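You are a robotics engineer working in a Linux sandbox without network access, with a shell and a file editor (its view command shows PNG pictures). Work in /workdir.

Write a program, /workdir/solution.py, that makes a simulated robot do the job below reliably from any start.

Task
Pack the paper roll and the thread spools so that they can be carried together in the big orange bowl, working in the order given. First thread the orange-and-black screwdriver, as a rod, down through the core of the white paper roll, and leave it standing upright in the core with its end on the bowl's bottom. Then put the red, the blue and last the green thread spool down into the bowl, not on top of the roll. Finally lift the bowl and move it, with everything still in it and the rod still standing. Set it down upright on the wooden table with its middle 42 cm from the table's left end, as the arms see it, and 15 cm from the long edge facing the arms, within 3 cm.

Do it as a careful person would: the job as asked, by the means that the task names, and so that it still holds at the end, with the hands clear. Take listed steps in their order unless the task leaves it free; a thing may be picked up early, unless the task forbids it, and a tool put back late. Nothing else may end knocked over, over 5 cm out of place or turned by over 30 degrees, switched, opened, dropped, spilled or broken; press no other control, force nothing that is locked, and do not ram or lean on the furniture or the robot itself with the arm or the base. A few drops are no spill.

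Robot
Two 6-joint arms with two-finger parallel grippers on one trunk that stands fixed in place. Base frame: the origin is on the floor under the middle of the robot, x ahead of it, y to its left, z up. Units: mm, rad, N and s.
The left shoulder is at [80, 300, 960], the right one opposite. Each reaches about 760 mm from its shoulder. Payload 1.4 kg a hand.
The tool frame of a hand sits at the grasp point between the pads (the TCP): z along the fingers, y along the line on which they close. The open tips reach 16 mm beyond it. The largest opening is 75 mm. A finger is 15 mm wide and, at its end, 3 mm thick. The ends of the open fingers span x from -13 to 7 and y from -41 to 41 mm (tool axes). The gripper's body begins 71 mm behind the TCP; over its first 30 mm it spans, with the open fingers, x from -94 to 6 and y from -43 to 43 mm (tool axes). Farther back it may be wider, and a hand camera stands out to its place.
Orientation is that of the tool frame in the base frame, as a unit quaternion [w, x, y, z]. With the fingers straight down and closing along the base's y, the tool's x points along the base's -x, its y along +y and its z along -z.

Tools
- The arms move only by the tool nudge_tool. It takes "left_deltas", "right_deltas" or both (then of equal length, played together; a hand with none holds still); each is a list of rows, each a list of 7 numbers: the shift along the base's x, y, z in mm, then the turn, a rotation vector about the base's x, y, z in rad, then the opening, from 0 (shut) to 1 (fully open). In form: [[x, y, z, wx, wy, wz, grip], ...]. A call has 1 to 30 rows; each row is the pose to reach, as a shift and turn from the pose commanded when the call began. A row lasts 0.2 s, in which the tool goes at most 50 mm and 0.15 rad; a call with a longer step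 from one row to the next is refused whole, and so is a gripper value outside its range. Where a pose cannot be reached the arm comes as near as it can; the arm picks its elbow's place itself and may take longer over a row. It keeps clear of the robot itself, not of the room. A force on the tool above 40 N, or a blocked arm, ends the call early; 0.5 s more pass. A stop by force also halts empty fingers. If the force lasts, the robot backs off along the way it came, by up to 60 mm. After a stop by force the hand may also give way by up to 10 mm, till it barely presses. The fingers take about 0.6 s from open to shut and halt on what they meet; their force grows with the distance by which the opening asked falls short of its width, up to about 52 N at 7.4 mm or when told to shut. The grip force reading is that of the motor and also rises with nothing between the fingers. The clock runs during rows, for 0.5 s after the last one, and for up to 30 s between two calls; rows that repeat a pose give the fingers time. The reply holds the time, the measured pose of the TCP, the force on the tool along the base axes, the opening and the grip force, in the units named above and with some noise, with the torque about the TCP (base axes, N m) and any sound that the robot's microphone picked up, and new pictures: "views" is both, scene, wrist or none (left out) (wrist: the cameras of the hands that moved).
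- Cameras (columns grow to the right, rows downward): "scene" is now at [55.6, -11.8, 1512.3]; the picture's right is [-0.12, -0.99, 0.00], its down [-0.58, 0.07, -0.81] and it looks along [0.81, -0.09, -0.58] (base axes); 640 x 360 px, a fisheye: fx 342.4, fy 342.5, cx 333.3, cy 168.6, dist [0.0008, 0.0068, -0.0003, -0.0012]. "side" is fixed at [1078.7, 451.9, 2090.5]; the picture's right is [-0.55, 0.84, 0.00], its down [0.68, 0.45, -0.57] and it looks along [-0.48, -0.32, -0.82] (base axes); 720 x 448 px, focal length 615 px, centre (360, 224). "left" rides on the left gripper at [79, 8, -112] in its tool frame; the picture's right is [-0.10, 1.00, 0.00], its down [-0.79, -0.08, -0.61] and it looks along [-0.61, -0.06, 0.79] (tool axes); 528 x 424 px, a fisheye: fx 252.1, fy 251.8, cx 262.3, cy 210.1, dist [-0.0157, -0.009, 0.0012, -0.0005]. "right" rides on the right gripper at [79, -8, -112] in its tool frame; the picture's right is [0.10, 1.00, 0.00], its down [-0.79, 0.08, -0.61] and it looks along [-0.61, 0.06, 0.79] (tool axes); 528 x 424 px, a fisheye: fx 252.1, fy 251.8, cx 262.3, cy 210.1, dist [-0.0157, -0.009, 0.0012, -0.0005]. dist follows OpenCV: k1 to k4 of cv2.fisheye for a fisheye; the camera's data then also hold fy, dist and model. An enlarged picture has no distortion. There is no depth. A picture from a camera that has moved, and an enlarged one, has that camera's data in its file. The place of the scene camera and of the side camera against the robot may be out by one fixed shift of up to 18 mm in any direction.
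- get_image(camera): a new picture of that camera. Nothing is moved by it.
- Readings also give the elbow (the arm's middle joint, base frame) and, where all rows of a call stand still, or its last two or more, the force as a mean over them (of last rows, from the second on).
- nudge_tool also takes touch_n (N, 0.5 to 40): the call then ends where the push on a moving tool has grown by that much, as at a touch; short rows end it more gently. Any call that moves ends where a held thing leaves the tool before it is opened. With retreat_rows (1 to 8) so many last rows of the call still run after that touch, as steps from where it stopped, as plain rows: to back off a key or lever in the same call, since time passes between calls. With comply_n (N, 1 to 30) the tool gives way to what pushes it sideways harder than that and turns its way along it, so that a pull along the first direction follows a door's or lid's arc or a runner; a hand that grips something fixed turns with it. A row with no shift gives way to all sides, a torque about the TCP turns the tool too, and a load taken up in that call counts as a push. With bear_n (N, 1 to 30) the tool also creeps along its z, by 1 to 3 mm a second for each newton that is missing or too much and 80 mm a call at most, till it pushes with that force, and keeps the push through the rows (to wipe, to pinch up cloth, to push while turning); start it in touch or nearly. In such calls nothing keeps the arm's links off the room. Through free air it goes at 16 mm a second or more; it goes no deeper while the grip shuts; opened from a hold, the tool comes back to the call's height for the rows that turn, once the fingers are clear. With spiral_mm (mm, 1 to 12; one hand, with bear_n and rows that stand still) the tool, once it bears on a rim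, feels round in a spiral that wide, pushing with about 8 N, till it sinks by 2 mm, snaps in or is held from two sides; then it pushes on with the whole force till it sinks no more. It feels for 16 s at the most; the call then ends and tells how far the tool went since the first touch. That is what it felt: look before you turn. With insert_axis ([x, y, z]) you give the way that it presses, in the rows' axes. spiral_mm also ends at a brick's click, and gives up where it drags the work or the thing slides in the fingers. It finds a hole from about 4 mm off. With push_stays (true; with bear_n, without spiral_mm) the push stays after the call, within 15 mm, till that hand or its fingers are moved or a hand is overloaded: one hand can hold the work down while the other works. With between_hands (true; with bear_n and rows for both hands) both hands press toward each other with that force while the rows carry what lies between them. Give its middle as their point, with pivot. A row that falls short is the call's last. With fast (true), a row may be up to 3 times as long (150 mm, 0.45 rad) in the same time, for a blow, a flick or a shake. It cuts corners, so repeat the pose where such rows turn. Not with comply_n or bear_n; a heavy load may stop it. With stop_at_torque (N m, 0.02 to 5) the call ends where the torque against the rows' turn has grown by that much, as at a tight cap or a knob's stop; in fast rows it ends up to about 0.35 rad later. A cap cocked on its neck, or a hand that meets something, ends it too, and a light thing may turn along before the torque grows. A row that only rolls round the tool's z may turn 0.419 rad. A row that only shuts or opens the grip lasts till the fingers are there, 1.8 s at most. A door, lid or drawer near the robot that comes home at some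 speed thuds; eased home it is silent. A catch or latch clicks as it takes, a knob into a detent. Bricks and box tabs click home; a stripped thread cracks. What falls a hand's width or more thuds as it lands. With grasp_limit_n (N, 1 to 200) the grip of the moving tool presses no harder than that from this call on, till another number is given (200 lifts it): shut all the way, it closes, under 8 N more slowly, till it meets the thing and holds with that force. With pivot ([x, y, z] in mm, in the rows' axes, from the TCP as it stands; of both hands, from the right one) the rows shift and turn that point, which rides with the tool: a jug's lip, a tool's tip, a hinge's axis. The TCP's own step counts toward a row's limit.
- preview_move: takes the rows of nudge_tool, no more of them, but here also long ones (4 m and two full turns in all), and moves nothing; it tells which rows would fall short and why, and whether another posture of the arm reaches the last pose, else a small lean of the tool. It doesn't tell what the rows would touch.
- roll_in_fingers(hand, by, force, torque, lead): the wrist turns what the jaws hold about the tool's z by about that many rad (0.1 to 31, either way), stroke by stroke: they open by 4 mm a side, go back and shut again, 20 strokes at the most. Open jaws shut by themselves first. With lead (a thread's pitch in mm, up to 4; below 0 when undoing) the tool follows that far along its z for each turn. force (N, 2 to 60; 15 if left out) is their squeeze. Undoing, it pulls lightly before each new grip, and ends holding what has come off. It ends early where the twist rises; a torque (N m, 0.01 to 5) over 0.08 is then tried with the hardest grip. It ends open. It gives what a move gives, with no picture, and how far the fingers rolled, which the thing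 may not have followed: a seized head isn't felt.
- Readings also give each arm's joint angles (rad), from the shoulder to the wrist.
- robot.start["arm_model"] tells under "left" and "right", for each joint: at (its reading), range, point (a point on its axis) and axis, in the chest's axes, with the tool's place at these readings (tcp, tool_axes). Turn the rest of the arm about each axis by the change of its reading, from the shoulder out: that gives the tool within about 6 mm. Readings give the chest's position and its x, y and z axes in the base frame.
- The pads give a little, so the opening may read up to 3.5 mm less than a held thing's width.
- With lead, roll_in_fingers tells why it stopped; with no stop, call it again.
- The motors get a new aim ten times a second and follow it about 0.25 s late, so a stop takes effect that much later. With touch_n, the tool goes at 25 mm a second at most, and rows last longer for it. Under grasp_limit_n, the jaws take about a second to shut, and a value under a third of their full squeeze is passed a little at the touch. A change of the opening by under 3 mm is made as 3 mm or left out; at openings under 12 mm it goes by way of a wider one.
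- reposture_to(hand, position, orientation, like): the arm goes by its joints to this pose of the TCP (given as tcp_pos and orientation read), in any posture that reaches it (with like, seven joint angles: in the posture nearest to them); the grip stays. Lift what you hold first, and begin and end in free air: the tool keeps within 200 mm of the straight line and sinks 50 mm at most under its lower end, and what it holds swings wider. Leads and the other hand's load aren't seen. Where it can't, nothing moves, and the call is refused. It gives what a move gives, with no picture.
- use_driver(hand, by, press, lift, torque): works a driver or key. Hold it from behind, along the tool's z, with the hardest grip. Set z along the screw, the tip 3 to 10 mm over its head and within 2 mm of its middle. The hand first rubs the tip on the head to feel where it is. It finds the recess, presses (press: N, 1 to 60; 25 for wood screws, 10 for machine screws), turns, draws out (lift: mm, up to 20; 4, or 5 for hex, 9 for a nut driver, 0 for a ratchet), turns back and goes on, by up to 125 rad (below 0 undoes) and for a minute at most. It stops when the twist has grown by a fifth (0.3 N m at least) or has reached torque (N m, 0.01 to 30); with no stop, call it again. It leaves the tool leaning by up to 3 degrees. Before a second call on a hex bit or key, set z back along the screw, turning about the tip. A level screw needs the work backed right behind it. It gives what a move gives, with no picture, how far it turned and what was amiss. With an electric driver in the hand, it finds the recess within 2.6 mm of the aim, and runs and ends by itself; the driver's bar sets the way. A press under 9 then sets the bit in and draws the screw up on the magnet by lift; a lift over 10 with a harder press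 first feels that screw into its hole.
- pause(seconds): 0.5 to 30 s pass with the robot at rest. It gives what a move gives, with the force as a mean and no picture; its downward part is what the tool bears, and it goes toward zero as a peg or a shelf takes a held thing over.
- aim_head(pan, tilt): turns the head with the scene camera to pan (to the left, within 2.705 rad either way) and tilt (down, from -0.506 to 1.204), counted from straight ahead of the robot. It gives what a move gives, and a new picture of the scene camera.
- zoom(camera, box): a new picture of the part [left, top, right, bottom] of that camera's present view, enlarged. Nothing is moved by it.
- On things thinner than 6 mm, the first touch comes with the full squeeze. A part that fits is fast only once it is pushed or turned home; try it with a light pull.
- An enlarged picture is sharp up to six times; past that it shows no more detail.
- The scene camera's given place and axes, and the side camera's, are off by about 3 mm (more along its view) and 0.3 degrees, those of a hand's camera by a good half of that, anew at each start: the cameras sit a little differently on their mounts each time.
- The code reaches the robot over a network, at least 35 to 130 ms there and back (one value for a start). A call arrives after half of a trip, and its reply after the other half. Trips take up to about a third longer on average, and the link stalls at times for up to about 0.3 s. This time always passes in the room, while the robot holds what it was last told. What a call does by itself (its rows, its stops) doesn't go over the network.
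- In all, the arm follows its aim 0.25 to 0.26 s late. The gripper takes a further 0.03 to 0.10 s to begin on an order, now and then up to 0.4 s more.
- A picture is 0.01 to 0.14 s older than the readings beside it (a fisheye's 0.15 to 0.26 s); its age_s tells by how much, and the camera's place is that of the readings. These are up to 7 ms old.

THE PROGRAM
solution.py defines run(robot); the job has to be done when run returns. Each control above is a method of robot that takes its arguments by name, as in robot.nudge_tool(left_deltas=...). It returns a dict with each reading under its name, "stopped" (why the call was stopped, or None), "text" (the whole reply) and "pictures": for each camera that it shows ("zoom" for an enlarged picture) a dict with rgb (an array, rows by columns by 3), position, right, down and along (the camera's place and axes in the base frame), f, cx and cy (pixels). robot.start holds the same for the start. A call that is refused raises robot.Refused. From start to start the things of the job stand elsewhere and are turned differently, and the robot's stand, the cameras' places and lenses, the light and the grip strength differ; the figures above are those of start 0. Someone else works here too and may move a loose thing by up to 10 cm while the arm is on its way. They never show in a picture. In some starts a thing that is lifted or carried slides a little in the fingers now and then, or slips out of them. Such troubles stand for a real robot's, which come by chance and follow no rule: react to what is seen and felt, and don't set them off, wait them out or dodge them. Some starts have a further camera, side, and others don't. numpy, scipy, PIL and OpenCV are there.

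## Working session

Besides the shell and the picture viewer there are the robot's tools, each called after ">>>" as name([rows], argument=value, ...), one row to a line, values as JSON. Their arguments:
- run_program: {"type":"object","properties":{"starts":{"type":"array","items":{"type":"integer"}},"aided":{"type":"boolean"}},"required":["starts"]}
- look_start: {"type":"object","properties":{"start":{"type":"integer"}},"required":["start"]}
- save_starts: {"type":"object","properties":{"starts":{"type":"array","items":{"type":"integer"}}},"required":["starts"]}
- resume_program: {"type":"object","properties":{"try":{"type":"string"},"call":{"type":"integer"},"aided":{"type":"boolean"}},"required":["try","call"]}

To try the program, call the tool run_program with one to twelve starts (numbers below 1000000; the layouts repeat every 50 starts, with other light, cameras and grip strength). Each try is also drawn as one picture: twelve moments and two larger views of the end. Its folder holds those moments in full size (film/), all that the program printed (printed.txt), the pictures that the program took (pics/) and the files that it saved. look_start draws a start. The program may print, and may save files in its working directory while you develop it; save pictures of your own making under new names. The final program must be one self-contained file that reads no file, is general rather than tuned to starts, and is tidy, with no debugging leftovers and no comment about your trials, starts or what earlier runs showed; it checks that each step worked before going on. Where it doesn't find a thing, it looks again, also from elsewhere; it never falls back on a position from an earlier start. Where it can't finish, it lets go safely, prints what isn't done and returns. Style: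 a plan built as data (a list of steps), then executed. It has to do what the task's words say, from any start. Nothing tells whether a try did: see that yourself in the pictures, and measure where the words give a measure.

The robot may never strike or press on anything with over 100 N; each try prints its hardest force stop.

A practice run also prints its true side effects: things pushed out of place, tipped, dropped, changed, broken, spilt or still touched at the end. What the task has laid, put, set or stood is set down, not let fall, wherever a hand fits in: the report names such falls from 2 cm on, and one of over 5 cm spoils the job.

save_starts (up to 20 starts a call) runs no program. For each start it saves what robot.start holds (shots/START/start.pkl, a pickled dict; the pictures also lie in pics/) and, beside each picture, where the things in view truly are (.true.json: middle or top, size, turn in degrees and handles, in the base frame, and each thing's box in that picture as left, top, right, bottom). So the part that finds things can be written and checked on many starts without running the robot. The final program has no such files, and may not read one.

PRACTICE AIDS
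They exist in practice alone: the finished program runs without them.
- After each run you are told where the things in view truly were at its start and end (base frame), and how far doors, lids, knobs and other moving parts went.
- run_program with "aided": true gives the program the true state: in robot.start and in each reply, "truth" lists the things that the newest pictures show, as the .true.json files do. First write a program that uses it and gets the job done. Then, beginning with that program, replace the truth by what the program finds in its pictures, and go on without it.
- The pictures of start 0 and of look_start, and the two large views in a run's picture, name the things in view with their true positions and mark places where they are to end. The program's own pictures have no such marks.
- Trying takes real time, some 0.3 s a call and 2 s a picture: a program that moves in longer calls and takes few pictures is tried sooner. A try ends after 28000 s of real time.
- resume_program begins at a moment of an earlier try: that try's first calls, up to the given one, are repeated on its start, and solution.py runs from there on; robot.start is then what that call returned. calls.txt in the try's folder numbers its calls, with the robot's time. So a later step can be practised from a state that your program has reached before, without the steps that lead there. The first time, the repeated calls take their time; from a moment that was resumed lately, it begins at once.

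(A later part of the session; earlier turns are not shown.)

```bash
cd /workdir && sed -n 1,330p src/e_job.py
```

```text
# ---------------------------------------------------------------- moving and looking

HEAD_TILT = 0.9
ROW_SHIFT, ROW_TURN, MOST_ROWS = 36.0, 0.115, 30
HARDEST_LAG = 15.0      # the arms are soft: lagging so far behind, a hand presses with a few newtons


class Rig:
    """The robot's controls, in terms of true poses."""

    def __init__(self, robot):
        self.robot = robot
        self.arms = [Arm(name, robot.start) for name in ("left", "right")]
        self.scene = Scene(self.arms)
        self.head = None

    def call(self, control, **arguments):
        try:
            reply = getattr(self.robot, control)(**arguments)
        except self.robot.Refused as refusal:
            raise Trouble(f"{control} was refused: {refusal}") from None
        for arm in self.arms:
            arm.read(reply)
        return reply

    def aim_head(self, pan=0.0):
        self.head = View(self.call("aim_head", pan=pan, tilt=HEAD_TILT)["pictures"]["scene"])
        return self.head

    def picture(self, arm=None, around=None, radius=None, of_load=False):
        """From a hand's camera or else the head's; enlarged to what is around a point, if given."""
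        camera = arm.name if arm else "scene"
        if around is None:
            view = View(self.call("get_image", camera=camera)["pictures"][camera])
        else:
            lens = arm.lens.taken_from(arm.pose @ arm.seat) if arm else self.head
            half = min(radius * lens.pixels_per_mm(around), lens.size.min() / 2 - 1)
            middle = np.clip(lens.project(around), half + 0.5, lens.size - half - 0.5)
            box = np.r_[middle - half, middle + half].tolist()
            view = View(self.call("zoom", camera=camera, box=box)["pictures"]["zoom"])
        view = arm.true_view(view) if arm else view
        for each in self.arms:
            view = view.hiding(each.parts())
            if each.load and not of_load:
                view = view.hiding([(each.pose @ each.hold).carry(SHAPES[each.load].skin)])
        return view

    def play(self, paths, speed=ROW_SHIFT):
        """Move the arms together through closely spaced joints."""
        efforts = []
        for arm, path in paths.items():
            poses = forward(arm.base, path)[0]
            steps = poses[:-1].change_to(poses[1:])
            efforts += [norm(steps[:, :3]) / speed, norm(steps[:, 3:]) / min(ROW_TURN, speed / 200)]
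        effort = np.r_[0, np.cumsum(np.max(efforts, 0) + 1e-9)]
        phase = np.linspace(0, 1, int(1.5 * effort[-1]) + 2)[1:]
        marks = effort[-1] * np.r_[phase - np.sin(2 * np.pi * phase) / (4 * np.pi), 1]
        rows = {arm: arm.aims(np.transpose([np.interp(marks, effort, joint) for joint in path.T]))
                for arm, path in paths.items()}
        for first in range(0, len(marks), MOST_ROWS):
            part = {arm: poses[first:first + MOST_ROWS] for arm, poses in rows.items()}
            ended_early = self.send(part)
            for arm, poses in part.items():
                miss = arm.read_pose.change_to(poses[-1])
                if norm(miss[:3]) > 45 or (ended_early and norm(miss[:3]) + 200 * norm(miss[3:]) > 25):
                    raise Trouble(f"the {arm.name} arm fell short of its aim")

    def send(self, rows):
        """Take the arms through poses, given as they read them. Tells whether the call ended early."""
        deltas = {}
        for arm, poses in rows.items():
            changes = arm.command.change_to(poses)
            grips = np.full(len(changes), arm.opening / FULL_OPENING)
            deltas[f"{arm.name}_deltas"] = np.c_[changes, grips].tolist()
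        reply = self.call("nudge_tool", **deltas)
        ended_early = reply["stopped"] or "out of reach" in reply["text"]
        for arm, poses in rows.items():
            arm.command = arm.read_pose if ended_early else poses[-1]
        if reply["stopped"]:
            raise Trouble(reply["stopped"])
        return ended_early

    def through(self, arm, stations):
        self.play({arm: np.concatenate([between(a, b, 40) for a, b in zip(stations, stations[1:])])})

    def travel(self, arm, goal):
        """Take an arm round what is in the way, to a pose or to joints."""
        joints = arm.joints_for(goal) if isinstance(goal, Pose) else goal
        if leeway(joints) < 0:
            raise Trouble(f"the {arm.name} arm can't reach there")
        if abs(joints - arm.joints).max() > 0.04:
            self.through(arm, self.scene.route(arm, joints))

    def straight(self, targets, speed=20.0):
        """Move the tools along straight lines."""
        paths = {arm: arm.joints_for(arm.pose.nudged(between(0, arm.pose.change_to(target), 30)))
                 for arm, target in targets.items()}
        for arm, path in paths.items():
            if leeway(path).min() < min(leeway(path[0]), 0) - 0.1:
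                raise Trouble(f"the {arm.name} arm can't reach there")
        self.play(paths, speed)

    def descend(self, ways, short, speed=10.0):
        """Come down in stages, each making up for the lag of the one before, till something bears.

        short is how far above its last pose a hand may be held up.
        """
        def above(index):
            return max(arm.pose.position[2] - way.position[index, 2] for arm, way in ways.items())

        for index in range(min(len(way.position) for way in ways.values())):
            if above(index) > 1.5:
                self.straight({arm: way[index] for arm, way in ways.items()}, speed)
            if np.mean([arm.lag for arm in ways]) > HARDEST_LAG:
                short -= above(-1)
                self.straight({arm: arm.pose + 0.4 * max(arm.lag, 0) * UP for arm in ways}, speed)
                break
        if short < 0:
            raise Trouble("something is in the way")

    def fingers(self, arms, opening):
        for arm in arms:
            arm.opening = min(opening, FULL_OPENING)
        self.send({arm: arm.command + np.zeros((2, 3)) for arm in arms})

    def park(self):
        for arm in self.arms:
            if not arm.load:
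                self.travel(arm, arm.parking)
                arm.command = arm.read_pose


# ---------------------------------------------------------------- the steps

# The wrist's yaw and roll in the pictures from which an arm learns its errors.
CALIBRATION_WRISTS = [(0.0, 0.0), (0.5, 1.5), (-0.6, 0.2), (0.0, -1.5), (0.5, -0.6), (-0.3, 1.0), (0.2, 0.5)]
MOST_SAG = 3.0          # of the fingers below a grasp
AIM_NEARER = 10.0       # the bowl is aimed this much nearer to the arms, within the 30 allowed
PLACE_TOLERANCE = 13.0
CARRY_HEIGHT = 34.0
CARRY_STRIDE = 80.0     # the bowl is looked at after each such stretch
MOST_SLIDE = 10.0       # of its wall in the fingers


class Job(Rig):
    """The steps of the plan; each raises Trouble where it fails, and can be tried again."""

    bowl_lifted = False

    # ---- keeping track of things

    def outlooks(self):
        """Pictures of the table, each with the arm that took it: from the head, then from the hands."""
        table = self.scene.table
        spots = [table.corner + 170 * table.inward + way * table.rightward for way in (250, 800, 520)]
        for spot in spots:
            yield self.picture(around=spot, radius=270), None
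        for pan, spot in zip((0.5, -0.5), spots):
            self.aim_head(pan)
            view = self.picture(around=spot, radius=380)
            self.aim_head()
            yield view, None
        for arm, spot in zip(self.arms, spots):
            behind_bowl = self.scene.bowl.position + 100 * (X + arm.side * Y)
            for aim, way in ((spot, X - UP), (behind_bowl, -arm.side * Y - 1.2 * UP)):
                if not arm.load and self.look_from(arm, aim, (300, 380), partial(arm.looks_off, way)):
                    yield self.picture(arm), arm

    def find_on_table(self, name, view, arm):
        """A thing's pose, or None. What a hand's wide picture suggests is checked in an enlarged one."""
        find = (partial(find_spool, colour=name, least=0.5 if arm else 0.63) if name in THREADS
                else find_rod)
        pose = find(view, self.scene.table, self.scene.bowl)
        if pose and arm:
            middle, radius = (pose.position, 90) if name in THREADS else (pose.at(-50), 140)
            pose = find(self.picture(arm, middle, radius), self.scene.table, self.scene.bowl)
        return pose

    def look_from(self, arm, target, distances, cost, gap=35):
        """Bring a hand's camera to the best place to see a target from, if there is one."""
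        joints = self.scene.viewpoints(arm, target, distances, gap)
        if len(joints):
            too_level = 2 * ramp(arm.looks_off(-UP, joints), 2.6, 4)
            self.travel(arm, joints[np.argmin(cost(joints) + too_level + 0.2 * norm(joints - arm.joints))])
        return len(joints) > 0

    def bowl_near(self, guess, reach):
        """Measure the bowl and the roll in it with the head's camera. Tells whether they are there."""
        scene = self.scene
        freedom = spread((100, 100, 0 if scene.table else 20))
        view = self.picture(around=guess.at(55), radius=135 + reach)
        bowl, support = fit_thing(view, guess, scene.bowl_edges, freedom, reach)
        if support < 0.45:
            return False
        roll, support = fit_thing(view, bowl, roll_edges, spread((10, 10, 0)), 12)
        if support > 0.45:
            scene.packed["roll"] = bowl.inverse @ roll
        scene.bowl = fit_thing(view, bowl, scene.bowl_edges, freedom, 5)[0]
        return True

    def find_bowl(self):
        """Look for the bowl where it was, and then all over the table."""
        scene = self.scene
        height = scene.table.height if scene.table else TABLE_ABOUT
        if scene.bowl and self.bowl_near(Pose(flat(scene.bowl.position) + height * UP), 14):
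            return
        for pan in (0.0, 0.5, -0.5):
            view = self.aim_head(pan)
            if pan:
                self.aim_head()
            for guess in bowl_candidates(view, height):
                guess, support = fit_thing(view, guess, filled_bowl_edges(), spread((100, 100, 10)), 40)
                if support > 0.35 and self.bowl_near(Pose(flat(guess.position) + height * UP), 25):
                    return
        raise Trouble("the bowl is not to be seen")

    def look_around(self, wanted=None):
        """With the arms out of the way, find the bowl and what is still to be packed.

        Tells whether the wanted thing is on the table.
        """
        scene = self.scene
        self.park()
        self.find_bowl()
        if "screwdriver" in scene.packed:
            self.rod_stands()
        missing = {"screwdriver", *THREADS} - set(scene.packed) - {arm.load for arm in self.arms}
        for count, outlook in enumerate(self.outlooks() if missing else (), 1):
            for name in sorted(missing):
                pose = self.find_on_table(name, *outlook)
                if pose:
                    scene.loose[name] = pose
                    missing.remove(name)
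            if not missing or (count >= 3 and wanted not in missing):
                break
        scene.push_back_clutter()
        return wanted not in missing

    def sees_bowl(self, arm, reach, least):
        scene = self.scene
        return bool(arm.sight(self.picture(arm), scene.bowl, scene.bowl_edges, spread(0.7), reach, least))

    def sight_bowl(self, arm):
        """Tie a hand to the bowl by a look from its camera."""
        if not self.sees_bowl(arm, 14, 0.45):
            raise Trouble(f"the {arm.name} hand doesn't see the bowl where it should be")

    def calibrate(self, arm):
        """Let an arm learn its errors from looks at the bowl, with its wrist turned in several ways."""
        bowl, sightings = self.scene.bowl, 0
        arm.forget_errors()
        for wrist in CALIBRATION_WRISTS:
            self.look_from(arm, bowl.at(80), (290, 350), lambda j: norm(j[:, 4:] - wrist), 55)
            sightings += self.sees_bowl(arm, 50 if sightings < 2 else 25, 0.5)
            if sightings == 4:
                break
        self.park()
        self.find_bowl()
        if sightings < 3 or norm(self.scene.bowl.position - bowl.position) > 4:
            raise Trouble(f"the {arm.name} hand doesn't see the bowl where it should be")

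    def rod_stands(self, arm=None):
        """Measure the screwdriver in the roll's core. Tells whether it stands there."""
        roll = self.scene.things["roll"]
        rod = find_standing_rod(self.picture(arm, roll.at(150), 100), roll)
        if rod:
            self.scene.packed["screwdriver"] = self.scene.bowl.inverse @ rod
        return rod is not None

    def spool_lies_in_bowl(self, colour, arm, spot):
        """Look into the bowl at a spot. Tells whether there is a spool besides the earlier ones."""
        scene = self.scene
        if not self.look_from(arm, spot, (200, 250, 300), partial(arm.looks_off, -UP)):
            return False
        self.sight_bowl(arm)
        view = self.picture(arm, scene.bowl.at(60), 130)
        seen = spools_in_gap(view, scene.bowl)
        for name in set(THREADS) & set(scene.packed) - {colour}:
            seen.sort(key=lambda spool: norm(spool.position - scene.things[name].position))
            if seen and norm(flat(seen[0].position - scene.things[name].position)) < 22:
                scene.packed[name] = scene.bowl.inverse @ seen.pop(0)
        if seen:
            scene.packed[colour] = scene.bowl.inverse @ min(seen, key=lambda s: norm(s.position - spot))
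        return bool(seen)

    def measure_load(self, arm, views, edges, swings, slides):
        """See how a thing has swung and slid in the fingers. Tells how far it is from what was thought."""
        swing, back, ahead = combinations(swings, slides, slides)
        guesses = arm.pose @ Pose(times(back, X) + times(ahead, UP), turn(Y, swing)) @ arm.hold
        likeliest = max(guesses, key=lambda guess: sum(likeness(view, guess, edges, 6) for view in views))
        kept, changed = (fit_in_views(views, guess, edges, spread(5, 0.06), 6)
                         for guess in (arm.pose @ arm.hold, likeliest))
        thing, supports = changed if changed[1].mean() > kept[1].mean() + 0.1 else kept
        if supports.mean() < 0.33 and supports.max() < 0.5:
            raise Trouble("it doesn't show in the fingers")
        skin = SHAPES[arm.load].skin
        before, arm.hold = arm.hold, arm.pose.inverse @ thing
        return norm(arm.hold.carry(skin) - before.carry(skin)).max()

    # ---- taking and leaving things

    def check_hold(self, arm):
        if not arm.holds:
            raise Trouble(f"it is not in the {arm.name} hand")

    def take(self, name, taking):
        """Take a thing, correcting the grasp by close looks."""
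        scene, arm, grasp = self.scene, taking.arm, taking.pose
        thing = scene.loose[name]
        hold = grasp.inverse @ thing
        edges, radius, least = (spool_edges, 60, 0.5) if name in THREADS else (rod_edges, 110, 0.35)
        in_bowl = thing.position[2] > scene.table.height + 30
        doubt = spread(3, 0.04) if in_bowl else spread((4, 4, 1), (0, 0, 0.06 * (thing.lean > 0.5)))
        arm.opening = taking.opening
        scene.tried.append(grasp)
        self.travel(arm, way_down(arm, grasp, HOVER))
        for reach, gaps in ((14, [30.0]), (6, [16.0, 6.0, 0.0])):
            thing = arm.sight(self.picture(arm, thing.position, radius), thing, edges, doubt, reach, least)
            if not thing:
                raise Trouble("it is no longer where it was")
            scene.loose[name], grasp = thing, thing @ hold.inverse
            self.descend({arm: way_down(arm, grasp, gaps)}, 6)
        for _ in range(2):
            if arm.pose.position[2] < grasp.position[2] - MOST_SAG:
                self.straight({arm: grasp + -UP}, 6)
        self.fingers([arm], 0)
        arm.load, arm.hold, arm.grasp = name, pinched(arm.pose.inverse @ scene.loose.pop(name)), arm.pose
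        self.check_hold(arm)
        width = arm.width
        self.straight({arm: backed_off(arm, arm.pose, (ROLL_TOP + 10 if in_bowl else hover(arm)) * UP)})
```

```bash
cd /workdir && sed -n 330,640p src/e_job.py; cat dev/hook.py
```

```text
        self.straight({arm: backed_off(arm, arm.pose, (ROLL_TOP + 10 if in_bowl else hover(arm)) * UP)})
        if abs(arm.width - width) > 2.5:
            raise Trouble("it has slid in the fingers")
        scene.tried.clear()

    def release(self, arms, opening):
        """Open the fingers a little and draw them up and away."""
        for arm in arms:
            arm.load = None
        self.fingers(arms, opening)
        self.straight({arm: way_down(arm, arm.pose, HOVER) for arm in arms}, 12)

    def lay_down(self, arm, pose):
        """Put what the hand holds down, with the tool at that pose."""
        self.travel(arm, backed_off(arm, pose, hover(arm) * UP))
        self.check_hold(arm)
        self.descend({arm: backed_off(arm, pose, times([25, 10, 3, -1], UP))}, HOVER)
        self.scene.loose[arm.load] = arm.pose @ arm.hold
        self.release([arm], arm.width + 18)

    def recover(self):
        """After trouble: get the hands clear, and put back what they still hold."""
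        scene = self.scene
        for arm in self.arms:
            if arm.load and not arm.holds:
                arm.load = None
                self.fingers([arm], RIM_OPENING)
        if self.carriers:
            self.put_bowl_down(flat(self.held_bowl().position) + scene.table.height * UP)
        for arm in self.arms if scene.table else ():
            for _ in range(3):
                if scene.clearance(arm, arm.joints, laden=True) < 12:
                    self.straight({arm: way_down(arm, arm.pose, 40)}, 12)
        for arm in sorted(self.arms, key=lambda arm: bool(arm.load)) if scene.table else ():
            if arm.load:
                self.lay_down(arm, arm.grasp)
            self.travel(arm, arm.parking)

    def let_go(self):
        """As a last resort, lower what is still held onto whatever is below it and open the fingers."""
        for arm in self.arms:
            if arm.load:
                lowest = (arm.pose @ arm.hold).carry(SHAPES[arm.load].skin)[:, 2].min()
                depths = np.arange(0, max(lowest - self.scene.table.height, 0) + 8, 8)
                hands = self.carriers or [arm]
                ways = {hand: backed_off(hand, hand.pose, times(-depths, UP)) for hand in hands}
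                self.descend(ways, np.inf, 5)
                self.release(hands, arm.width + 18)

    # ---- the steps

    def survey(self):
        scene = self.scene
        for arm in self.arms:
            if arm.pose.position[2] < TABLE_ABOUT + 100:
                above = flat(arm.pose.position) + (TABLE_ABOUT + 125) * UP
                self.straight({arm: Pose(above, turn(Y, -0.2) @ arm.pose.axes)}, 30)
            if scene.table:
                self.travel(arm, arm.parking)
            else:
                self.through(arm, [arm.joints, arm.parking])
        self.find_bowl()
        table, strength = find_table(self.aim_head(), scene.bowl.position)
        if strength < 0.012:
            raise Trouble("the table's edges are not to be seen")
        scene.table = table
        self.look_around()
        for arm in self.arms:
            self.calibrate(arm)

    def thread_rod(self):
        for _ in range(3):
            self.find_rod()
            if "screwdriver" in self.scene.packed:
                break
            taking = rod_taking(self.scene)
            self.take("screwdriver", taking)
            if not taking.laying:
                self.insert_rod(taking.arm)
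                break
            self.lay_down(taking.arm, taking.laying)
        self.park()
        self.find_bowl()
        self.check_rod()

    def find_rod(self):
        """Look for the screwdriver on the table, then in the core, then elsewhere in the bowl."""
        scene = self.scene
        if self.look_around("screwdriver"):
            return
        scene.loose.pop("screwdriver", None)
        self.park()
        if self.rod_stands():
            return
        views = [self.picture(None, scene.bowl.at(90), 200)]
        for arm in self.arms:
            if self.look_from(arm, scene.bowl.at(90), (280, 330), partial(arm.looks_off, -UP), 90):
                self.sight_bowl(arm)
                views.append(self.picture(arm, scene.bowl.at(90), 200))
                self.park()
        rod = find_fallen_rod(views, scene.table, scene.bowl)
        if not rod:
            raise Trouble("the screwdriver is not to be seen")
        scene.loose["screwdriver"] = rod

    def check_rod(self):
        """Make sure that the screwdriver stands in the core, by a closer look if need be."""
        if self.rod_stands():
            return
        for arm in self.arms:
            self.face_rod(arm)
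            stands = self.rod_stands(arm)
            self.park()
            if stands:
                return
        self.scene.packed.pop("screwdriver", None)
        raise Trouble("the screwdriver doesn't stand in the core")

    def face_rod(self, arm):
        """Bring a hand's camera to where it sees the bowl and what is above the roll."""
        self.look_from(arm, self.scene.bowl.at(135), (280, 330), lambda j: abs(j[:, 4:]).sum(1), 50)
        self.sight_bowl(arm)

    def insert_rod(self, arm):
        scene = self.scene
        watcher, = (other for other in self.arms if other is not arm)
        for _ in range(3):
            (direction, leans), cost = threading(scene, arm, arm.hold)
            if not np.isfinite(cost):
                raise Trouble("the hand can't reach the core as it holds the screwdriver")
            self.travel(arm, threading_poses(scene, arm.hold, direction, leans[0], THREADING_DEPTHS[0]))
            self.check_hold(arm)
            self.face_rod(watcher)
            middle = (arm.pose @ arm.hold).at(-65)
            views = [self.picture(camera, middle, 150, of_load=True) for camera in (None, watcher)]
            if self.measure_load(arm, views, rod_edges, np.linspace(-0.45, 0.45, 19), (-10, 0, 10)) < 15:
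                break
        way = threading_poses(scene, arm.hold, direction, leans[1:], THREADING_DEPTHS[1:])
        self.descend({arm: way}, 20)
        self.check_hold(arm)
        self.sight_bowl(watcher)
        scene.packed["screwdriver"] = scene.bowl.inverse @ arm.pose @ arm.hold
        arm.load = None
        self.fingers([arm], FULL_OPENING)
        self.straight({arm: arm.pose + -70 * unit(flat(arm.pose.axis)) + 15 * UP})

    def pack_spool(self, colour):
        scene = self.scene
        looks = []
        for _ in range(3):
            if not self.look_around(colour) or colour in scene.packed:
                break
            taking = spool_taking(scene, colour)
            self.take(colour, taking)
            if not taking.laying:
                looks.append((taking.arm, self.put_in_gap(taking.arm)))
                break
            self.lay_down(taking.arm, taking.laying)
        looks += [(arm, scene.bowl.at(GAP_STANDING) + GAP_RADIUS * heading(around * arm.side))
                  for around in (2.4, 1.2) for arm in self.arms]
        for arm, spot in looks:
            if self.spool_lies_in_bowl(colour, arm, spot):
                scene.loose.pop(colour, None)
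                return
            self.travel(arm, arm.parking)
        released = scene.packed.pop(colour, None)
        if not released or self.look_around(colour):
            raise Trouble(f"the {colour} spool is not in the bowl")
        print(f"The {colour} spool doesn't show well, but it was let go in the bowl and is not on the table.")
        scene.packed[colour] = released

    def put_in_gap(self, arm):
        """Put the spool down between the roll and the bowl's wall. Tells where."""
        scene, colour = self.scene, arm.load
        for _ in range(3):
            self.travel(arm, spool_placing(scene, arm, arm.hold, arm.width)[0])
            self.check_hold(arm)
            self.sight_bowl(arm)
            view = self.picture(arm, (arm.pose @ arm.hold).position, 50, of_load=True)
            if self.measure_load(arm, [view], spool_edges, np.linspace(-0.6, 0.6, 9), (-7, 0, 7)) < 5:
                break
        way = spool_placing(scene, arm, arm.hold, arm.width)
        self.travel(arm, way[0])
        self.descend({arm: way[1:]}, 16)
        self.check_hold(arm)
        spool = scene.bowl.inverse @ arm.pose @ arm.hold
        scene.packed[colour] = Pose(GAP_RADIUS * unit(flat(spool.position)) + GAP_STANDING * UP, spool.axes)
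        arm.load = None
        self.fingers([arm], arm.width + RELEASE_PLAY)
        self.straight({arm: way[2]}, 10)
        self.straight({arm: way[0]})
        return scene.things[colour].position

    def carry_bowl(self, from_left_end, from_front_edge):
        scene, table = self.scene, self.scene.table
        goal = table.corner + from_left_end * table.rightward
        goal += (from_front_edge - AIM_NEARER) * table.inward
        self.look_around()
        if not self.bowl_lifted or norm(scene.bowl.position - goal) > PLACE_TOLERANCE:
            self.take_bowl(goal)
            self.lift_bowl()
            for left in range(int(norm(goal - scene.bowl.position) / CARRY_STRIDE) + 1, 0, -1):
                way = flat(goal - scene.bowl.position)
                self.move_bowl(goal - way + way / left + CARRY_HEIGHT * UP, 14)
            self.put_bowl_down(goal)
            self.look_around()
        if norm(scene.bowl.position - goal) > PLACE_TOLERANCE:
            raise Trouble("the bowl is not at its place")
        self.check_rod()

    def take_bowl(self, goal):
        """Take the bowl by its rim with both hands."""
        scene = self.scene
        holds = dict(zip(self.arms, rim_grasps(scene, goal - scene.bowl.position)))
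        for arm, hold in holds.items():
            arm.opening = RIM_OPENING
            self.travel(arm, way_down(arm, scene.bowl @ hold, HOVER))
        for arm in self.arms:
            self.sight_bowl(arm)
        ways = {arm: way_down(arm, scene.bowl @ hold, [40, 22, 8, 0]) for arm, hold in holds.items()}
        self.descend(ways, 6)
        self.fingers(self.arms, 0)
        for arm in self.arms:
            arm.load, arm.hold, arm.grasp = "bowl", arm.pose.inverse @ scene.bowl, arm.pose
        for arm in self.arms:
            self.check_hold(arm)

    def lift_bowl(self):
        scene = self.scene
        for _ in range(3):
            self.move_bowl(flat(scene.bowl.position) + (scene.table.height + CARRY_HEIGHT) * UP, 8)
            if scene.bowl.position[2] > scene.table.height + 0.6 * CARRY_HEIGHT:
                self.bowl_lifted = True
                return
        raise Trouble("the bowl doesn't come off the table")

    @property
    def carriers(self):
        return [arm for arm in self.arms if arm.load == "bowl"]

    def held_bowl(self):
        """The bowl's pose as the hands tell it."""
        poses = [arm.pose @ arm.hold for arm in self.carriers]
        return poses[0].nudged(poses[0].change_to(poses[-1]) / 2)

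    def hands_for(self, place):
        """The hands' poses, placed to each other as they took the bowl, that have it at a place."""
        moved = np.mean([arm.pose.position - arm.grasp.position for arm in self.carriers], 0)
        return {arm: arm.grasp + (moved + place - self.held_bowl().position) for arm in self.carriers}

    def move_bowl(self, place, speed):
        """Move the held bowl, and see how it then hangs in the fingers."""
        scene = self.scene
        self.straight(self.hands_for(place), speed)
        view = self.picture(None, self.held_bowl().at(55), 160, of_load=True)
        bowl, support = fit_thing(view, self.held_bowl(), scene.bowl_edges, spread(6, (0.1, 0.1, 0)), 20)
        if support < 0.35:
            raise Trouble("the bowl doesn't show in the fingers")
        scene.bowl = bowl
        for arm in self.arms:
            arm.hold = arm.pose.inverse @ bowl
        for arm in self.arms:
            self.check_hold(arm)
            risen = arm.hold.inverse.position[2] - (arm.grasp.position[2] - scene.table.height)
            if risen > MOST_SLIDE or bowl.lean > 0.1:
                raise Trouble("the bowl has slid in the fingers")

    def put_bowl_down(self, place):
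        ways = {arm: pose + times([16, 7, 1, -4], UP) for arm, pose in self.hands_for(place).items()}
        self.descend(ways, np.inf, 5)
        self.scene.bowl = Pose(flat(self.held_bowl().position) + place[2] * UP)
        self.release(self.carriers, RIM_OPENING)

    def perform(self, step):
        """Do a step of the plan, recovering from trouble between the tries. Tells whether it is done."""
        action = partial(getattr(self, step["do"]), **step["with"])
        for _ in range(ATTEMPTS):
            if succeeds(action, step["says"]):
                return True
            if not any(succeeds(self.recover, "get clear") for _ in range(3)):
                break
        return False


def succeeds(action, says):
    try:
        action()
    except (Trouble, np.linalg.LinAlgError) as trouble:
        print(f"{says}: {trouble}")
        return False
    return True


def run(robot):
    job = Job(robot)
    for index, step in enumerate(PLAN):
        if not job.perform(step):
            succeeds(job.let_go, "let go")
            print("Not done:", "; ".join(left["says"] for left in PLAN[index:]))
            return
    print("Done.")


# ================= development hook (not part of the final program)
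import pickle as _pk, sys as _sys, traceback as _tb, io as _io
np.set_printoptions(precision=1, suppress=True, linewidth=200)
_LOG = []; _TRACE = []
def _note(*a):
    _TRACE.append(f"[{len(_LOG)-1}] " + " ".join(str(x) for x in a))
def _pack(r):
    r = dict(r)
    if r.get("pictures"):
        r["pictures"] = {k: {**p, "rgb": cv2.imencode(".png", p["rgb"])[1]} for k, p in r["pictures"].items()}
    return r
class _Rec:
    def __init__(s, robot):
        s.robot = robot; s.start = dict(robot.start); s.Refused = robot.Refused
        if "left" not in (s.start.get("pictures") or {}):
            s.start["pictures"] = {c: robot.get_image(camera=c)["pictures"][c] for c in ("left", "right")}
        _LOG.append(("start", {}, _pack(s.start)))
    def __getattr__(s, name):
        def f(**kw):
            who = ">".join(fr.name for fr in _tb.extract_stack()[:-2] if fr.name in Job.__dict__ or fr.name in Rig.__dict__)
            who = who.replace(">send", "").replace("perform>", "").replace(">straight>play", "").replace(">through>play", "").replace(">picture", "").replace(">lower>close_in", ">lower")
            try: r = getattr(s.robot, name)(**kw)
            except s.Refused as e:
                _LOG.append((name, kw, {"refused": str(e)})); _note(who, name, "REFUSED", e); raise
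            _LOG.append((name, kw, _pack(r)))
            ex = ""
            for h in ("left", "right"):
                if h + "_deltas" in kw:
                    ex += f" {h[0]}:{len(kw[h+'_deltas'])} p{np.array(r[h+'_tcp_pos'])} F{np.array(r[h+'_wrist_force'])} w{r[h+'_grip_width']}"
            if name == "nudge_tool" and _GOAL: ex += " miss " + " ".join(str(a.model(inverse(a.base, Pose(r[a.name+'_tcp_pos'], Rotation.from_quat(np.roll(r[a.name+'_orientation'],-1)).as_matrix())))[0].position - t.position) for a, t in _GOAL.items())
            _note(who, name if name != "nudge_tool" else "", kw.get("camera", ""), ex, r.get("stopped") or "", [l for l in r["text"].split("\n") if "reach" in l or "sound" in l or "heard" in l] or "")
            return r
        return f
_GOAL = {}
_st = Rig.straight
def _straight(self, targets, *a, **k):
    _GOAL.update(targets)
    try: return _st(self, targets, *a, **k)
    finally: _GOAL.clear()
Rig.straight = _straight
_fe = fit_edges
_FITS = []
def fit_edges(model, edges, mean, covariance, reach, *a, **k):
    x, c, su = _fe(model, edges, mean, covariance, reach, *a, **k)
    v0, p0 = model(mean); v1, p1 = model(x)
    d = (v1.camera.inverse @ p1).position - (v0.camera.inverse @ p0).position
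    if _KEEP: _FITS.append((len(_LOG) - 1, edges, v0, p0, v1, p1, su))
    if _sys._getframe(2).f_code.co_name not in ("fit_spool",):
        _note("   fit", edges.__name__, f"{su:.2f}", "moved", v0.camera.axes @ d, "at", p1.position)
    return x, c, su
_KEEP = False
_print = print
def print(*a):
    _note("PRINT", *a); _print(f"[{len(_LOG)-1}]", *a)
_run = run
def run(robot):
    try: _run(_Rec(robot))
    finally:
        if not _KEEP:
            _pk.dump(_LOG, open("log.pkl", "wb")); open("trace.txt", "w").write("\n".join(_TRACE) + "\n")
```

>>> run_program(starts=[85,100,102,103,104,105,107,108,109,110,111,113])

```text
start 85: the program ran to its end; ended at 390 s after 196 calls; force stops 0; side effects: none; picture: runs/033_start85/film.png
truly, at the start (base frame, mm): cross screwdriver middle [565.0, -337.0, 915.0], turned -135.0 degrees; mixbowl top [550.0, -77.0, 907.0], turned 90.0 degrees; red thread spool middle [632.0, 267.0, 922.0], turned -130.0 degrees; plastic bowl middle [550.0, -77.0, 951.0], turned 90.0 degrees; blue thread spool middle [580.0, 171.0, 922.0], turned -61.0 degrees; green thread spool middle [470.0, 196.0, 922.0], turned 154.0 degrees; table edge top [535.0, -500.0, 900.0], turned 90.0 degrees; toilet roll middle [550.0, -77.0, 956.0], turned 90.0 degrees
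truly, at the end (base frame, mm): cross screwdriver middle [559.0, 19.0, 1009.0], turned 162.0 degrees; mixbowl top [548.0, 31.0, 907.0], turned 89.0 degrees; red thread spool middle [485.0, 51.0, 952.0], turned -134.0 degrees; plastic bowl middle [548.0, 31.0, 951.0], turned 89.0 degrees; blue thread spool middle [518.0, 89.0, 951.0], turned -59.0 degrees; green thread spool middle [486.0, 6.0, 954.0], turned 126.0 degrees; table edge top [535.0, -500.0, 900.0], turned 90.0 degrees
[196] Done.

start 100: the program ran to its end; ended at 424 s after 197 calls; force stops 0; side effects: none; picture: runs/033_start100/film.png
truly, at the start (base frame, mm): cross screwdriver middle [519.0, -206.0, 915.0], turned 174.0 degrees; red thread spool middle [586.0, 424.0, 922.0], turned -138.0 degrees; plastic bowl middle [500.0, 4.0, 951.0], turned 90.0 degrees; blue thread spool middle [592.0, 203.0, 922.0], turned 5.0 degrees; green thread spool middle [386.0, 189.0, 922.0], turned 126.0 degrees; table edge top [485.0, -450.0, 900.0], turned 90.0 degrees; toilet roll middle [500.0, 4.0, 956.0], turned 90.0 degrees; lettuce leaf middle [700.0, 244.0, 915.0], turned 94.0 degrees; green mug middle [704.0, -294.0, 945.0], turned -110.0 degrees; whole milk bottle middle [690.0, -426.0, 994.0], turned -90.0 degrees; salad dish middle [700.0, 154.0, 912.0], turned 90.0 degrees; lettuce leaf middle [700.0, 154.0, 915.0], turned 90.0 degrees; water jug middle [718.0, 415.0, 980.0], turned -95.0 degrees
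truly, at the end (base frame, mm): cross screwdriver middle [511.0, 84.0, 1008.0], turned -179.0 degrees; mixbowl top [498.0, 83.0, 907.0], turned 91.0 degrees; red thread spool middle [442.0, 119.0, 953.0], turned -166.0 degrees; plastic bowl middle [498.0, 83.0, 951.0], turned 91.0 degrees; blue thread spool middle [478.0, 147.0, 954.0], turned -63.0 degrees; green thread spool middle [432.0, 70.0, 953.0], turned -131.0 degrees; table edge top [485.0, -450.0, 900.0], turned 90.0 degrees
truly, parts that move: frother button slides from 0 (shut) to 3 (open) mm: -0 at the start, -0 to -0 on the way, -0 at the end
[197] Done.

start 102: the program ran to its end; ended at 408 s after 203 calls; force stops 0; side effects: none; picture: runs/033_start102/film.png
truly, at the start (base frame, mm): cross screwdriver middle [569.0, -317.0, 915.0], turned -83.0 degrees; mixbowl top [500.0, -66.0, 907.0], turned 90.0 degrees; red thread spool middle [456.0, 309.0, 922.0], turned 94.0 degrees; plastic bowl middle [500.0, -66.0, 951.0], turned 90.0 degrees; blue thread spool middle [556.0, 269.0, 922.0], turned 178.0 degrees; green thread spool middle [474.0, 162.0, 922.0], turned 31.0 degrees; table edge top [485.0, -400.0, 900.0], turned 90.0 degrees; toilet roll middle [500.0, -66.0, 956.0], turned 90.0 degrees; green mug middle [704.0, -364.0, 945.0], turned -110.0 degrees; lettuce leaf middle [700.0, 174.0, 915.0], turned 94.0 degrees; water jug middle [718.0, 345.0, 980.0], turned -95.0 degrees; whole milk bottle middle [690.0, -496.0, 994.0], turned -90.0 degrees; salad dish middle [700.0, 84.0, 912.0], turned 90.0 degrees; lettuce leaf middle [700.0, 84.0, 915.0], turned 90.0 degrees
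truly, at the end (base frame, mm): cross screwdriver middle [508.0, 117.0, 1007.0], turned 162.0 degrees; mixbowl top [497.0, 124.0, 907.0], turned 86.0 degrees; red thread spool middle [444.0, 165.0, 953.0], turned 133.0 degrees; plastic bowl middle [497.0, 124.0, 951.0], turned 86.0 degrees; blue thread spool middle [491.0, 192.0, 955.0], turned 159.0 degrees; green thread spool middle [430.0, 119.0, 953.0], turned 131.0 degrees; table edge top [485.0, -400.0, 900.0], turned 90.0 degrees; lid middle [690.0, -496.0, 1083.0], turned -90.0 degrees
truly, parts that move: frother button slides from 0 (shut) to 3 (open) mm: -0 at the start, -0 to -0 on the way, -0 at the end
[191] carry the bowl to its place: the bowl has slid in the fingers
[203] Done.

start 103: the program ran to its end; ended at 402 s after 206 calls; force stops 0; side effects: none; picture: runs/033_start103/film.png
truly, at the start (base frame, mm): cross screwdriver middle [482.0, -379.0, 915.0], turned 151.0 degrees; mixbowl top [500.0, -80.0, 907.0], turned 90.0 degrees; red thread spool middle [454.0, 163.0, 922.0], turned 53.0 degrees; plastic bowl middle [500.0, -80.0, 951.0], turned 90.0 degrees; blue thread spool middle [546.0, 186.0, 922.0], turned -2.0 degrees; green thread spool middle [400.0, 345.0, 922.0], turned 176.0 degrees; table edge top [485.0, -450.0, 900.0], turned 90.0 degrees; toilet roll middle [500.0, -80.0, 956.0], turned 90.0 degrees; lettuce leaf middle [700.0, 160.0, 915.0], turned 94.0 degrees; whole milk bottle middle [690.0, -510.0, 994.0], turned -90.0 degrees; salad dish middle [700.0, 70.0, 912.0], turned 90.0 degrees; water jug middle [718.0, 331.0, 980.0], turned -95.0 degrees; lettuce leaf middle [700.0, 70.0, 915.0], turned 90.0 degrees
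truly, at the end (base frame, mm): cross screwdriver middle [512.0, 86.0, 1007.0], turned -154.0 degrees; mixbowl top [499.0, 82.0, 907.0], turned 92.0 degrees; red thread spool middle [438.0, 106.0, 953.0], turned 117.0 degrees; plastic bowl middle [499.0, 82.0, 951.0], turned 92.0 degrees; blue thread spool middle [467.0, 140.0, 951.0], turned 3.0 degrees; green thread spool middle [434.0, 67.0, 952.0], turned -124.0 degrees; table edge top [485.0, -450.0, 900.0], turned 90.0 degrees; lid middle [690.0, -510.0, 1083.0], turned -90.0 degrees; whole milk bottle middle [690.0, -510.0, 994.0], turned -90.0 degrees
[206] Done.

start 104: the program ran to its end; ended at 472 s after 234 calls; force stops 0; side effects: none; picture: runs/033_start104/film.png
truly, at the start (base frame, mm): cross screwdriver middle [436.0, -276.0, 915.0], turned -14.0 degrees; mixbowl top [577.0, -50.0, 907.0], turned 90.0 degrees; red thread spool middle [682.0, 370.0, 922.0], turned 1.0 degrees; plastic bowl middle [577.0, -50.0, 951.0], turned 90.0 degrees; blue thread spool middle [431.0, 234.0, 922.0], turned -145.0 degrees; green thread spool middle [421.0, 151.0, 922.0], turned -105.0 degrees; table edge top [485.0, -450.0, 900.0], turned 90.0 degrees; toilet roll middle [577.0, -50.0, 956.0], turned 90.0 degrees
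truly, at the end (base frame, mm): cross screwdriver middle [494.0, 94.0, 1006.0], turned -32.0 degrees; mixbowl top [509.0, 84.0, 907.0], turned 86.0 degrees; red thread spool middle [482.0, 143.0, 951.0], turned -70.0 degrees; plastic bowl middle [509.0, 84.0, 951.0], turned 86.0 degrees; blue thread spool middle [448.0, 108.0, 952.0], turned -101.0 degrees; green thread spool middle [474.0, 26.0, 953.0], turned -83.0 degrees; table edge top [485.0, -450.0, 900.0], turned 90.0 degrees
truly, parts that move: soda maker head slides from 0 (shut) to 90 (open) mm: 89.2 at the start, 89.2 to 89.2 on the way, 89.2 at the end; spinner lid turns from 0 (shut) to 100 (open) degrees: -0 at the start, -0 to -0 on the way, -0 at the end; spinner basket turns from 0 (shut) to 360 (open) degrees: 0 at the start, 0 to 0 on the way, 0 at the end; spinner crank turns from 0 (shut) to 360 (open) degrees: -0 at the start, -0 to -0 on the way, -0 at the end
[199] carry the bowl to its place: stopped in row 8 (right hand): the held thing left the tool; the commanded pose is now the measured one
[234] Done.

start 105: the program ran to its end; ended at 353 s after 177 calls; force stops 0; side effects: none; picture: runs/033_start105/film.png
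truly, at the start (base frame, mm): cross screwdriver middle [452.0, -315.0, 915.0], turned -62.0 degrees; mixbowl top [500.0, -61.0, 907.0], turned 90.0 degrees; red thread spool middle [488.0, 122.0, 922.0], turned 69.0 degrees; plastic bowl middle [500.0, -61.0, 951.0], turned 90.0 degrees; blue thread spool middle [589.0, 125.0, 922.0], turned 155.0 degrees; green thread spool middle [401.0, 183.0, 922.0], turned -149.0 degrees; table edge top [485.0, -500.0, 900.0], turned 90.0 degrees; lettuce leaf middle [700.0, 179.0, 915.0], turned 94.0 degrees; toilet roll middle [500.0, -61.0, 956.0], turned 90.0 degrees; water jug middle [718.0, 350.0, 980.0], turned -95.0 degrees; whole milk bottle middle [690.0, -491.0, 994.0], turned -90.0 degrees; salad dish middle [700.0, 89.0, 912.0], turned 90.0 degrees; lettuce leaf middle [700.0, 89.0, 915.0], turned 90.0 degrees
truly, at the end (base frame, mm): cross screwdriver middle [516.0, 27.0, 1007.0], turned 160.0 degrees; mixbowl top [502.0, 32.0, 907.0], turned 87.0 degrees; red thread spool middle [455.0, 77.0, 951.0], turned 111.0 degrees; plastic bowl middle [502.0, 32.0, 951.0], turned 87.0 degrees; blue thread spool middle [496.0, 98.0, 953.0], turned 82.0 degrees; green thread spool middle [436.0, 24.0, 953.0], turned -70.0 degrees; table edge top [485.0, -500.0, 900.0], turned 90.0 degrees; lid middle [690.0, -491.0, 1083.0], turned -90.0 degrees
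[177] Done.

start 107: the program ran to its end; ended at 428 s after 203 calls; force stops 0; side effects: none; picture: runs/033_start107/film.png
truly, at the start (base frame, mm): cross screwdriver middle [583.0, -257.0, 915.0], turned 4.0 degrees; mixbowl top [568.0, -50.0, 907.0], turned 90.0 degrees; red thread spool middle [542.0, 264.0, 922.0], turned -15.0 degrees; plastic bowl middle [568.0, -50.0, 951.0], turned 90.0 degrees; blue thread spool middle [646.0, 118.0, 922.0], turned -138.0 degrees; green thread spool middle [480.0, 125.0, 922.0], turned 116.0 degrees; table edge top [485.0, -450.0, 900.0], turned 90.0 degrees; toilet roll middle [568.0, -50.0, 956.0], turned 90.0 degrees
truly, at the end (base frame, mm): cross screwdriver middle [512.0, 94.0, 1007.0], turned -155.0 degrees; mixbowl top [500.0, 87.0, 907.0], turned 88.0 degrees; red thread spool middle [444.0, 125.0, 954.0], turned -42.0 degrees; plastic bowl middle [500.0, 87.0, 951.0], turned 88.0 degrees; blue thread spool middle [471.0, 148.0, 952.0], turned -179.0 degrees; green thread spool middle [433.0, 87.0, 953.0], turned -160.0 degrees; table edge top [485.0, -450.0, 900.0], turned 90.0 degrees
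truly, parts that move: frother button slides from 0 (shut) to 3 (open) mm: -0 at the start, -0 to -0 on the way, -0 at the end; spinner lid turns from 0 (shut) to 100 (open) degrees: -0 at the start, -0 to -0 on the way, -0 at the end; spinner crank turns from 0 (shut) to 360 (open) degrees: -0 at the start, -0 to -0 on the way, -0 at the end; spinner basket turns from 0 (shut) to 360 (open) degrees: 0 at the start, 0 to 0 on the way, 0 at the end
[87] put the red spool into the bowl: it is no longer where it was
[203] Done.

start 108: the program ran to its end; ended at 395 s after 200 calls; force stops 0; side effects: none; picture: runs/033_start108/film.png
truly, at the start (base frame, mm): cross screwdriver middle [541.0, -318.0, 915.0], turned -149.0 degrees; red thread spool middle [648.0, 426.0, 922.0], turned 44.0 degrees; plastic bowl middle [550.0, 2.0, 951.0], turned 90.0 degrees; blue thread spool middle [552.0, 158.0, 922.0], turned 35.0 degrees; green thread spool middle [572.0, 402.0, 922.0], turned 80.0 degrees; table edge top [535.0, -450.0, 900.0], turned 90.0 degrees; toilet roll middle [550.0, 2.0, 956.0], turned 90.0 degrees
truly, at the end (base frame, mm): cross screwdriver middle [567.0, 88.0, 1007.0], turned -157.0 degrees; mixbowl top [554.0, 81.0, 907.0], turned 84.0 degrees; red thread spool middle [507.0, 128.0, 951.0], turned -9.0 degrees; plastic bowl middle [554.0, 81.0, 951.0], turned 84.0 degrees; blue thread spool middle [488.0, 75.0, 952.0], turned 100.0 degrees; green thread spool middle [531.0, 143.0, 950.0], turned 49.0 degrees; table edge top [535.0, -450.0, 900.0], turned 90.0 degrees
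[200] Done.

start 109: the program ran to its end; ended at 387 s after 199 calls; force stops 0; side effects: none; picture: runs/033_start109/film.png
truly, at the start (base frame, mm): cross screwdriver middle [528.0, -340.0, 915.0], turned 66.0 degrees; mixbowl top [550.0, -115.0, 907.0], turned 90.0 degrees; red thread spool middle [506.0, 118.0, 922.0], turned 51.0 degrees; plastic bowl middle [550.0, -115.0, 951.0], turned 90.0 degrees; blue thread spool middle [564.0, 64.0, 922.0], turned 58.0 degrees; green thread spool middle [444.0, 92.0, 922.0], turned -36.0 degrees; table edge top [535.0, -450.0, 900.0], turned 90.0 degrees; whole milk bottle middle [740.0, -545.0, 994.0], turned -90.0 degrees
truly, at the end (base frame, mm): cross screwdriver middle [573.0, 73.0, 1007.0], turned -143.0 degrees; mixbowl top [555.0, 73.0, 907.0], turned 88.0 degrees; red thread spool middle [505.0, 117.0, 951.0], turned 85.0 degrees; plastic bowl middle [555.0, 73.0, 951.0], turned 88.0 degrees; blue thread spool middle [537.0, 137.0, 953.0], turned 58.0 degrees; green thread spool middle [488.0, 75.0, 955.0], turned 56.0 degrees; table edge top [535.0, -450.0, 900.0], turned 90.0 degrees
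[45] stand the screwdriver in the roll's core: stopped in row 16 (right hand): the held thing left the tool; the commanded pose is now the measured one
[199] Done.

start 110: the program ran to its end; ended at 397 s after 200 calls; force stops 0; side effects: none; picture: runs/033_start110/film.png
truly, at the start (base frame, mm): cross screwdriver middle [474.0, -349.0, 915.0], turned -125.0 degrees; mixbowl top [500.0, -81.0, 907.0], turned 90.0 degrees; red thread spool middle [491.0, 297.0, 922.0], turned 79.0 degrees; plastic bowl middle [500.0, -81.0, 951.0], turned 90.0 degrees; blue thread spool middle [442.0, 184.0, 922.0], turned 75.0 degrees; green thread spool middle [385.0, 296.0, 922.0], turned 66.0 degrees; table edge top [485.0, -450.0, 900.0], turned 90.0 degrees; lettuce leaf middle [700.0, 159.0, 915.0], turned 94.0 degrees; water jug middle [718.0, 330.0, 980.0], turned -95.0 degrees; whole milk bottle middle [690.0, -511.0, 994.0], turned -90.0 degrees; toilet roll middle [500.0, -81.0, 956.0], turned 90.0 degrees
truly, at the end (base frame, mm): cross screwdriver middle [507.0, 83.0, 1007.0], turned -179.0 degrees; mixbowl top [494.0, 78.0, 907.0], turned 88.0 degrees; red thread spool middle [452.0, 127.0, 950.0], turned 114.0 degrees; plastic bowl middle [494.0, 78.0, 951.0], turned 88.0 degrees; blue thread spool middle [491.0, 145.0, 953.0], turned 80.0 degrees; green thread spool middle [428.0, 85.0, 953.0], turned 125.0 degrees; table edge top [485.0, -450.0, 900.0], turned 90.0 degrees
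[200] Done.

start 111: the program ran to its end; ended at 405 s after 202 calls; force stops 0; side effects: none; picture: runs/033_start111/film.png
truly, at the start (base frame, mm): cross screwdriver middle [464.0, -312.0, 915.0], turned 105.0 degrees; mixbowl top [550.0, -48.0, 907.0], turned 90.0 degrees; red thread spool middle [652.0, 377.0, 922.0], turned -121.0 degrees; plastic bowl middle [550.0, -48.0, 951.0], turned 90.0 degrees; blue thread spool middle [484.0, 131.0, 922.0], turned -43.0 degrees; green thread spool middle [533.0, 250.0, 922.0], turned -51.0 degrees; table edge top [535.0, -400.0, 900.0], turned 90.0 degrees; toilet roll middle [550.0, -48.0, 956.0], turned 90.0 degrees
truly, at the end (base frame, mm): cross screwdriver middle [564.0, 127.0, 1007.0], turned 148.0 degrees; mixbowl top [551.0, 132.0, 907.0], turned 90.0 degrees; red thread spool middle [497.0, 172.0, 952.0], turned -163.0 degrees; plastic bowl middle [551.0, 132.0, 951.0], turned 90.0 degrees; blue thread spool middle [536.0, 197.0, 953.0], turned -33.0 degrees; green thread spool middle [484.0, 129.0, 954.0], turned 19.0 degrees; table edge top [535.0, -400.0, 900.0], turned 90.0 degrees
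[202] Done.

start 113: the program ran to its end; ended at 396 s after 202 calls; force stops 0; side effects: none; picture: runs/033_start113/film.png
truly, at the start (base frame, mm): cross screwdriver middle [588.0, -395.0, 915.0], turned 78.0 degrees; mixbowl top [550.0, -97.0, 907.0], turned 90.0 degrees; red thread spool middle [616.0, 120.0, 922.0], turned 180.0 degrees; plastic bowl middle [550.0, -97.0, 951.0], turned 90.0 degrees; blue thread spool middle [549.0, 234.0, 922.0], turned -129.0 degrees; green thread spool middle [530.0, 158.0, 922.0], turned 178.0 degrees; table edge top [535.0, -450.0, 900.0], turned 90.0 degrees; toilet roll middle [550.0, -97.0, 956.0], turned 90.0 degrees
truly, at the end (base frame, mm): cross screwdriver middle [561.0, 69.0, 1007.0], turned 142.0 degrees; mixbowl top [549.0, 79.0, 907.0], turned 89.0 degrees; red thread spool middle [498.0, 121.0, 951.0], turned 174.0 degrees; plastic bowl middle [549.0, 79.0, 951.0], turned 89.0 degrees; blue thread spool middle [533.0, 144.0, 953.0], turned -126.0 degrees; green thread spool middle [482.0, 84.0, 953.0], turned -107.0 degrees; table edge top [535.0, -450.0, 900.0], turned 90.0 degrees
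truly, parts that move: egg cooker switch turns from 0 (shut) to 18 (open) degrees: 0 at the start, 0 to 0 on the way, 0 at the end
[202] Done.
```

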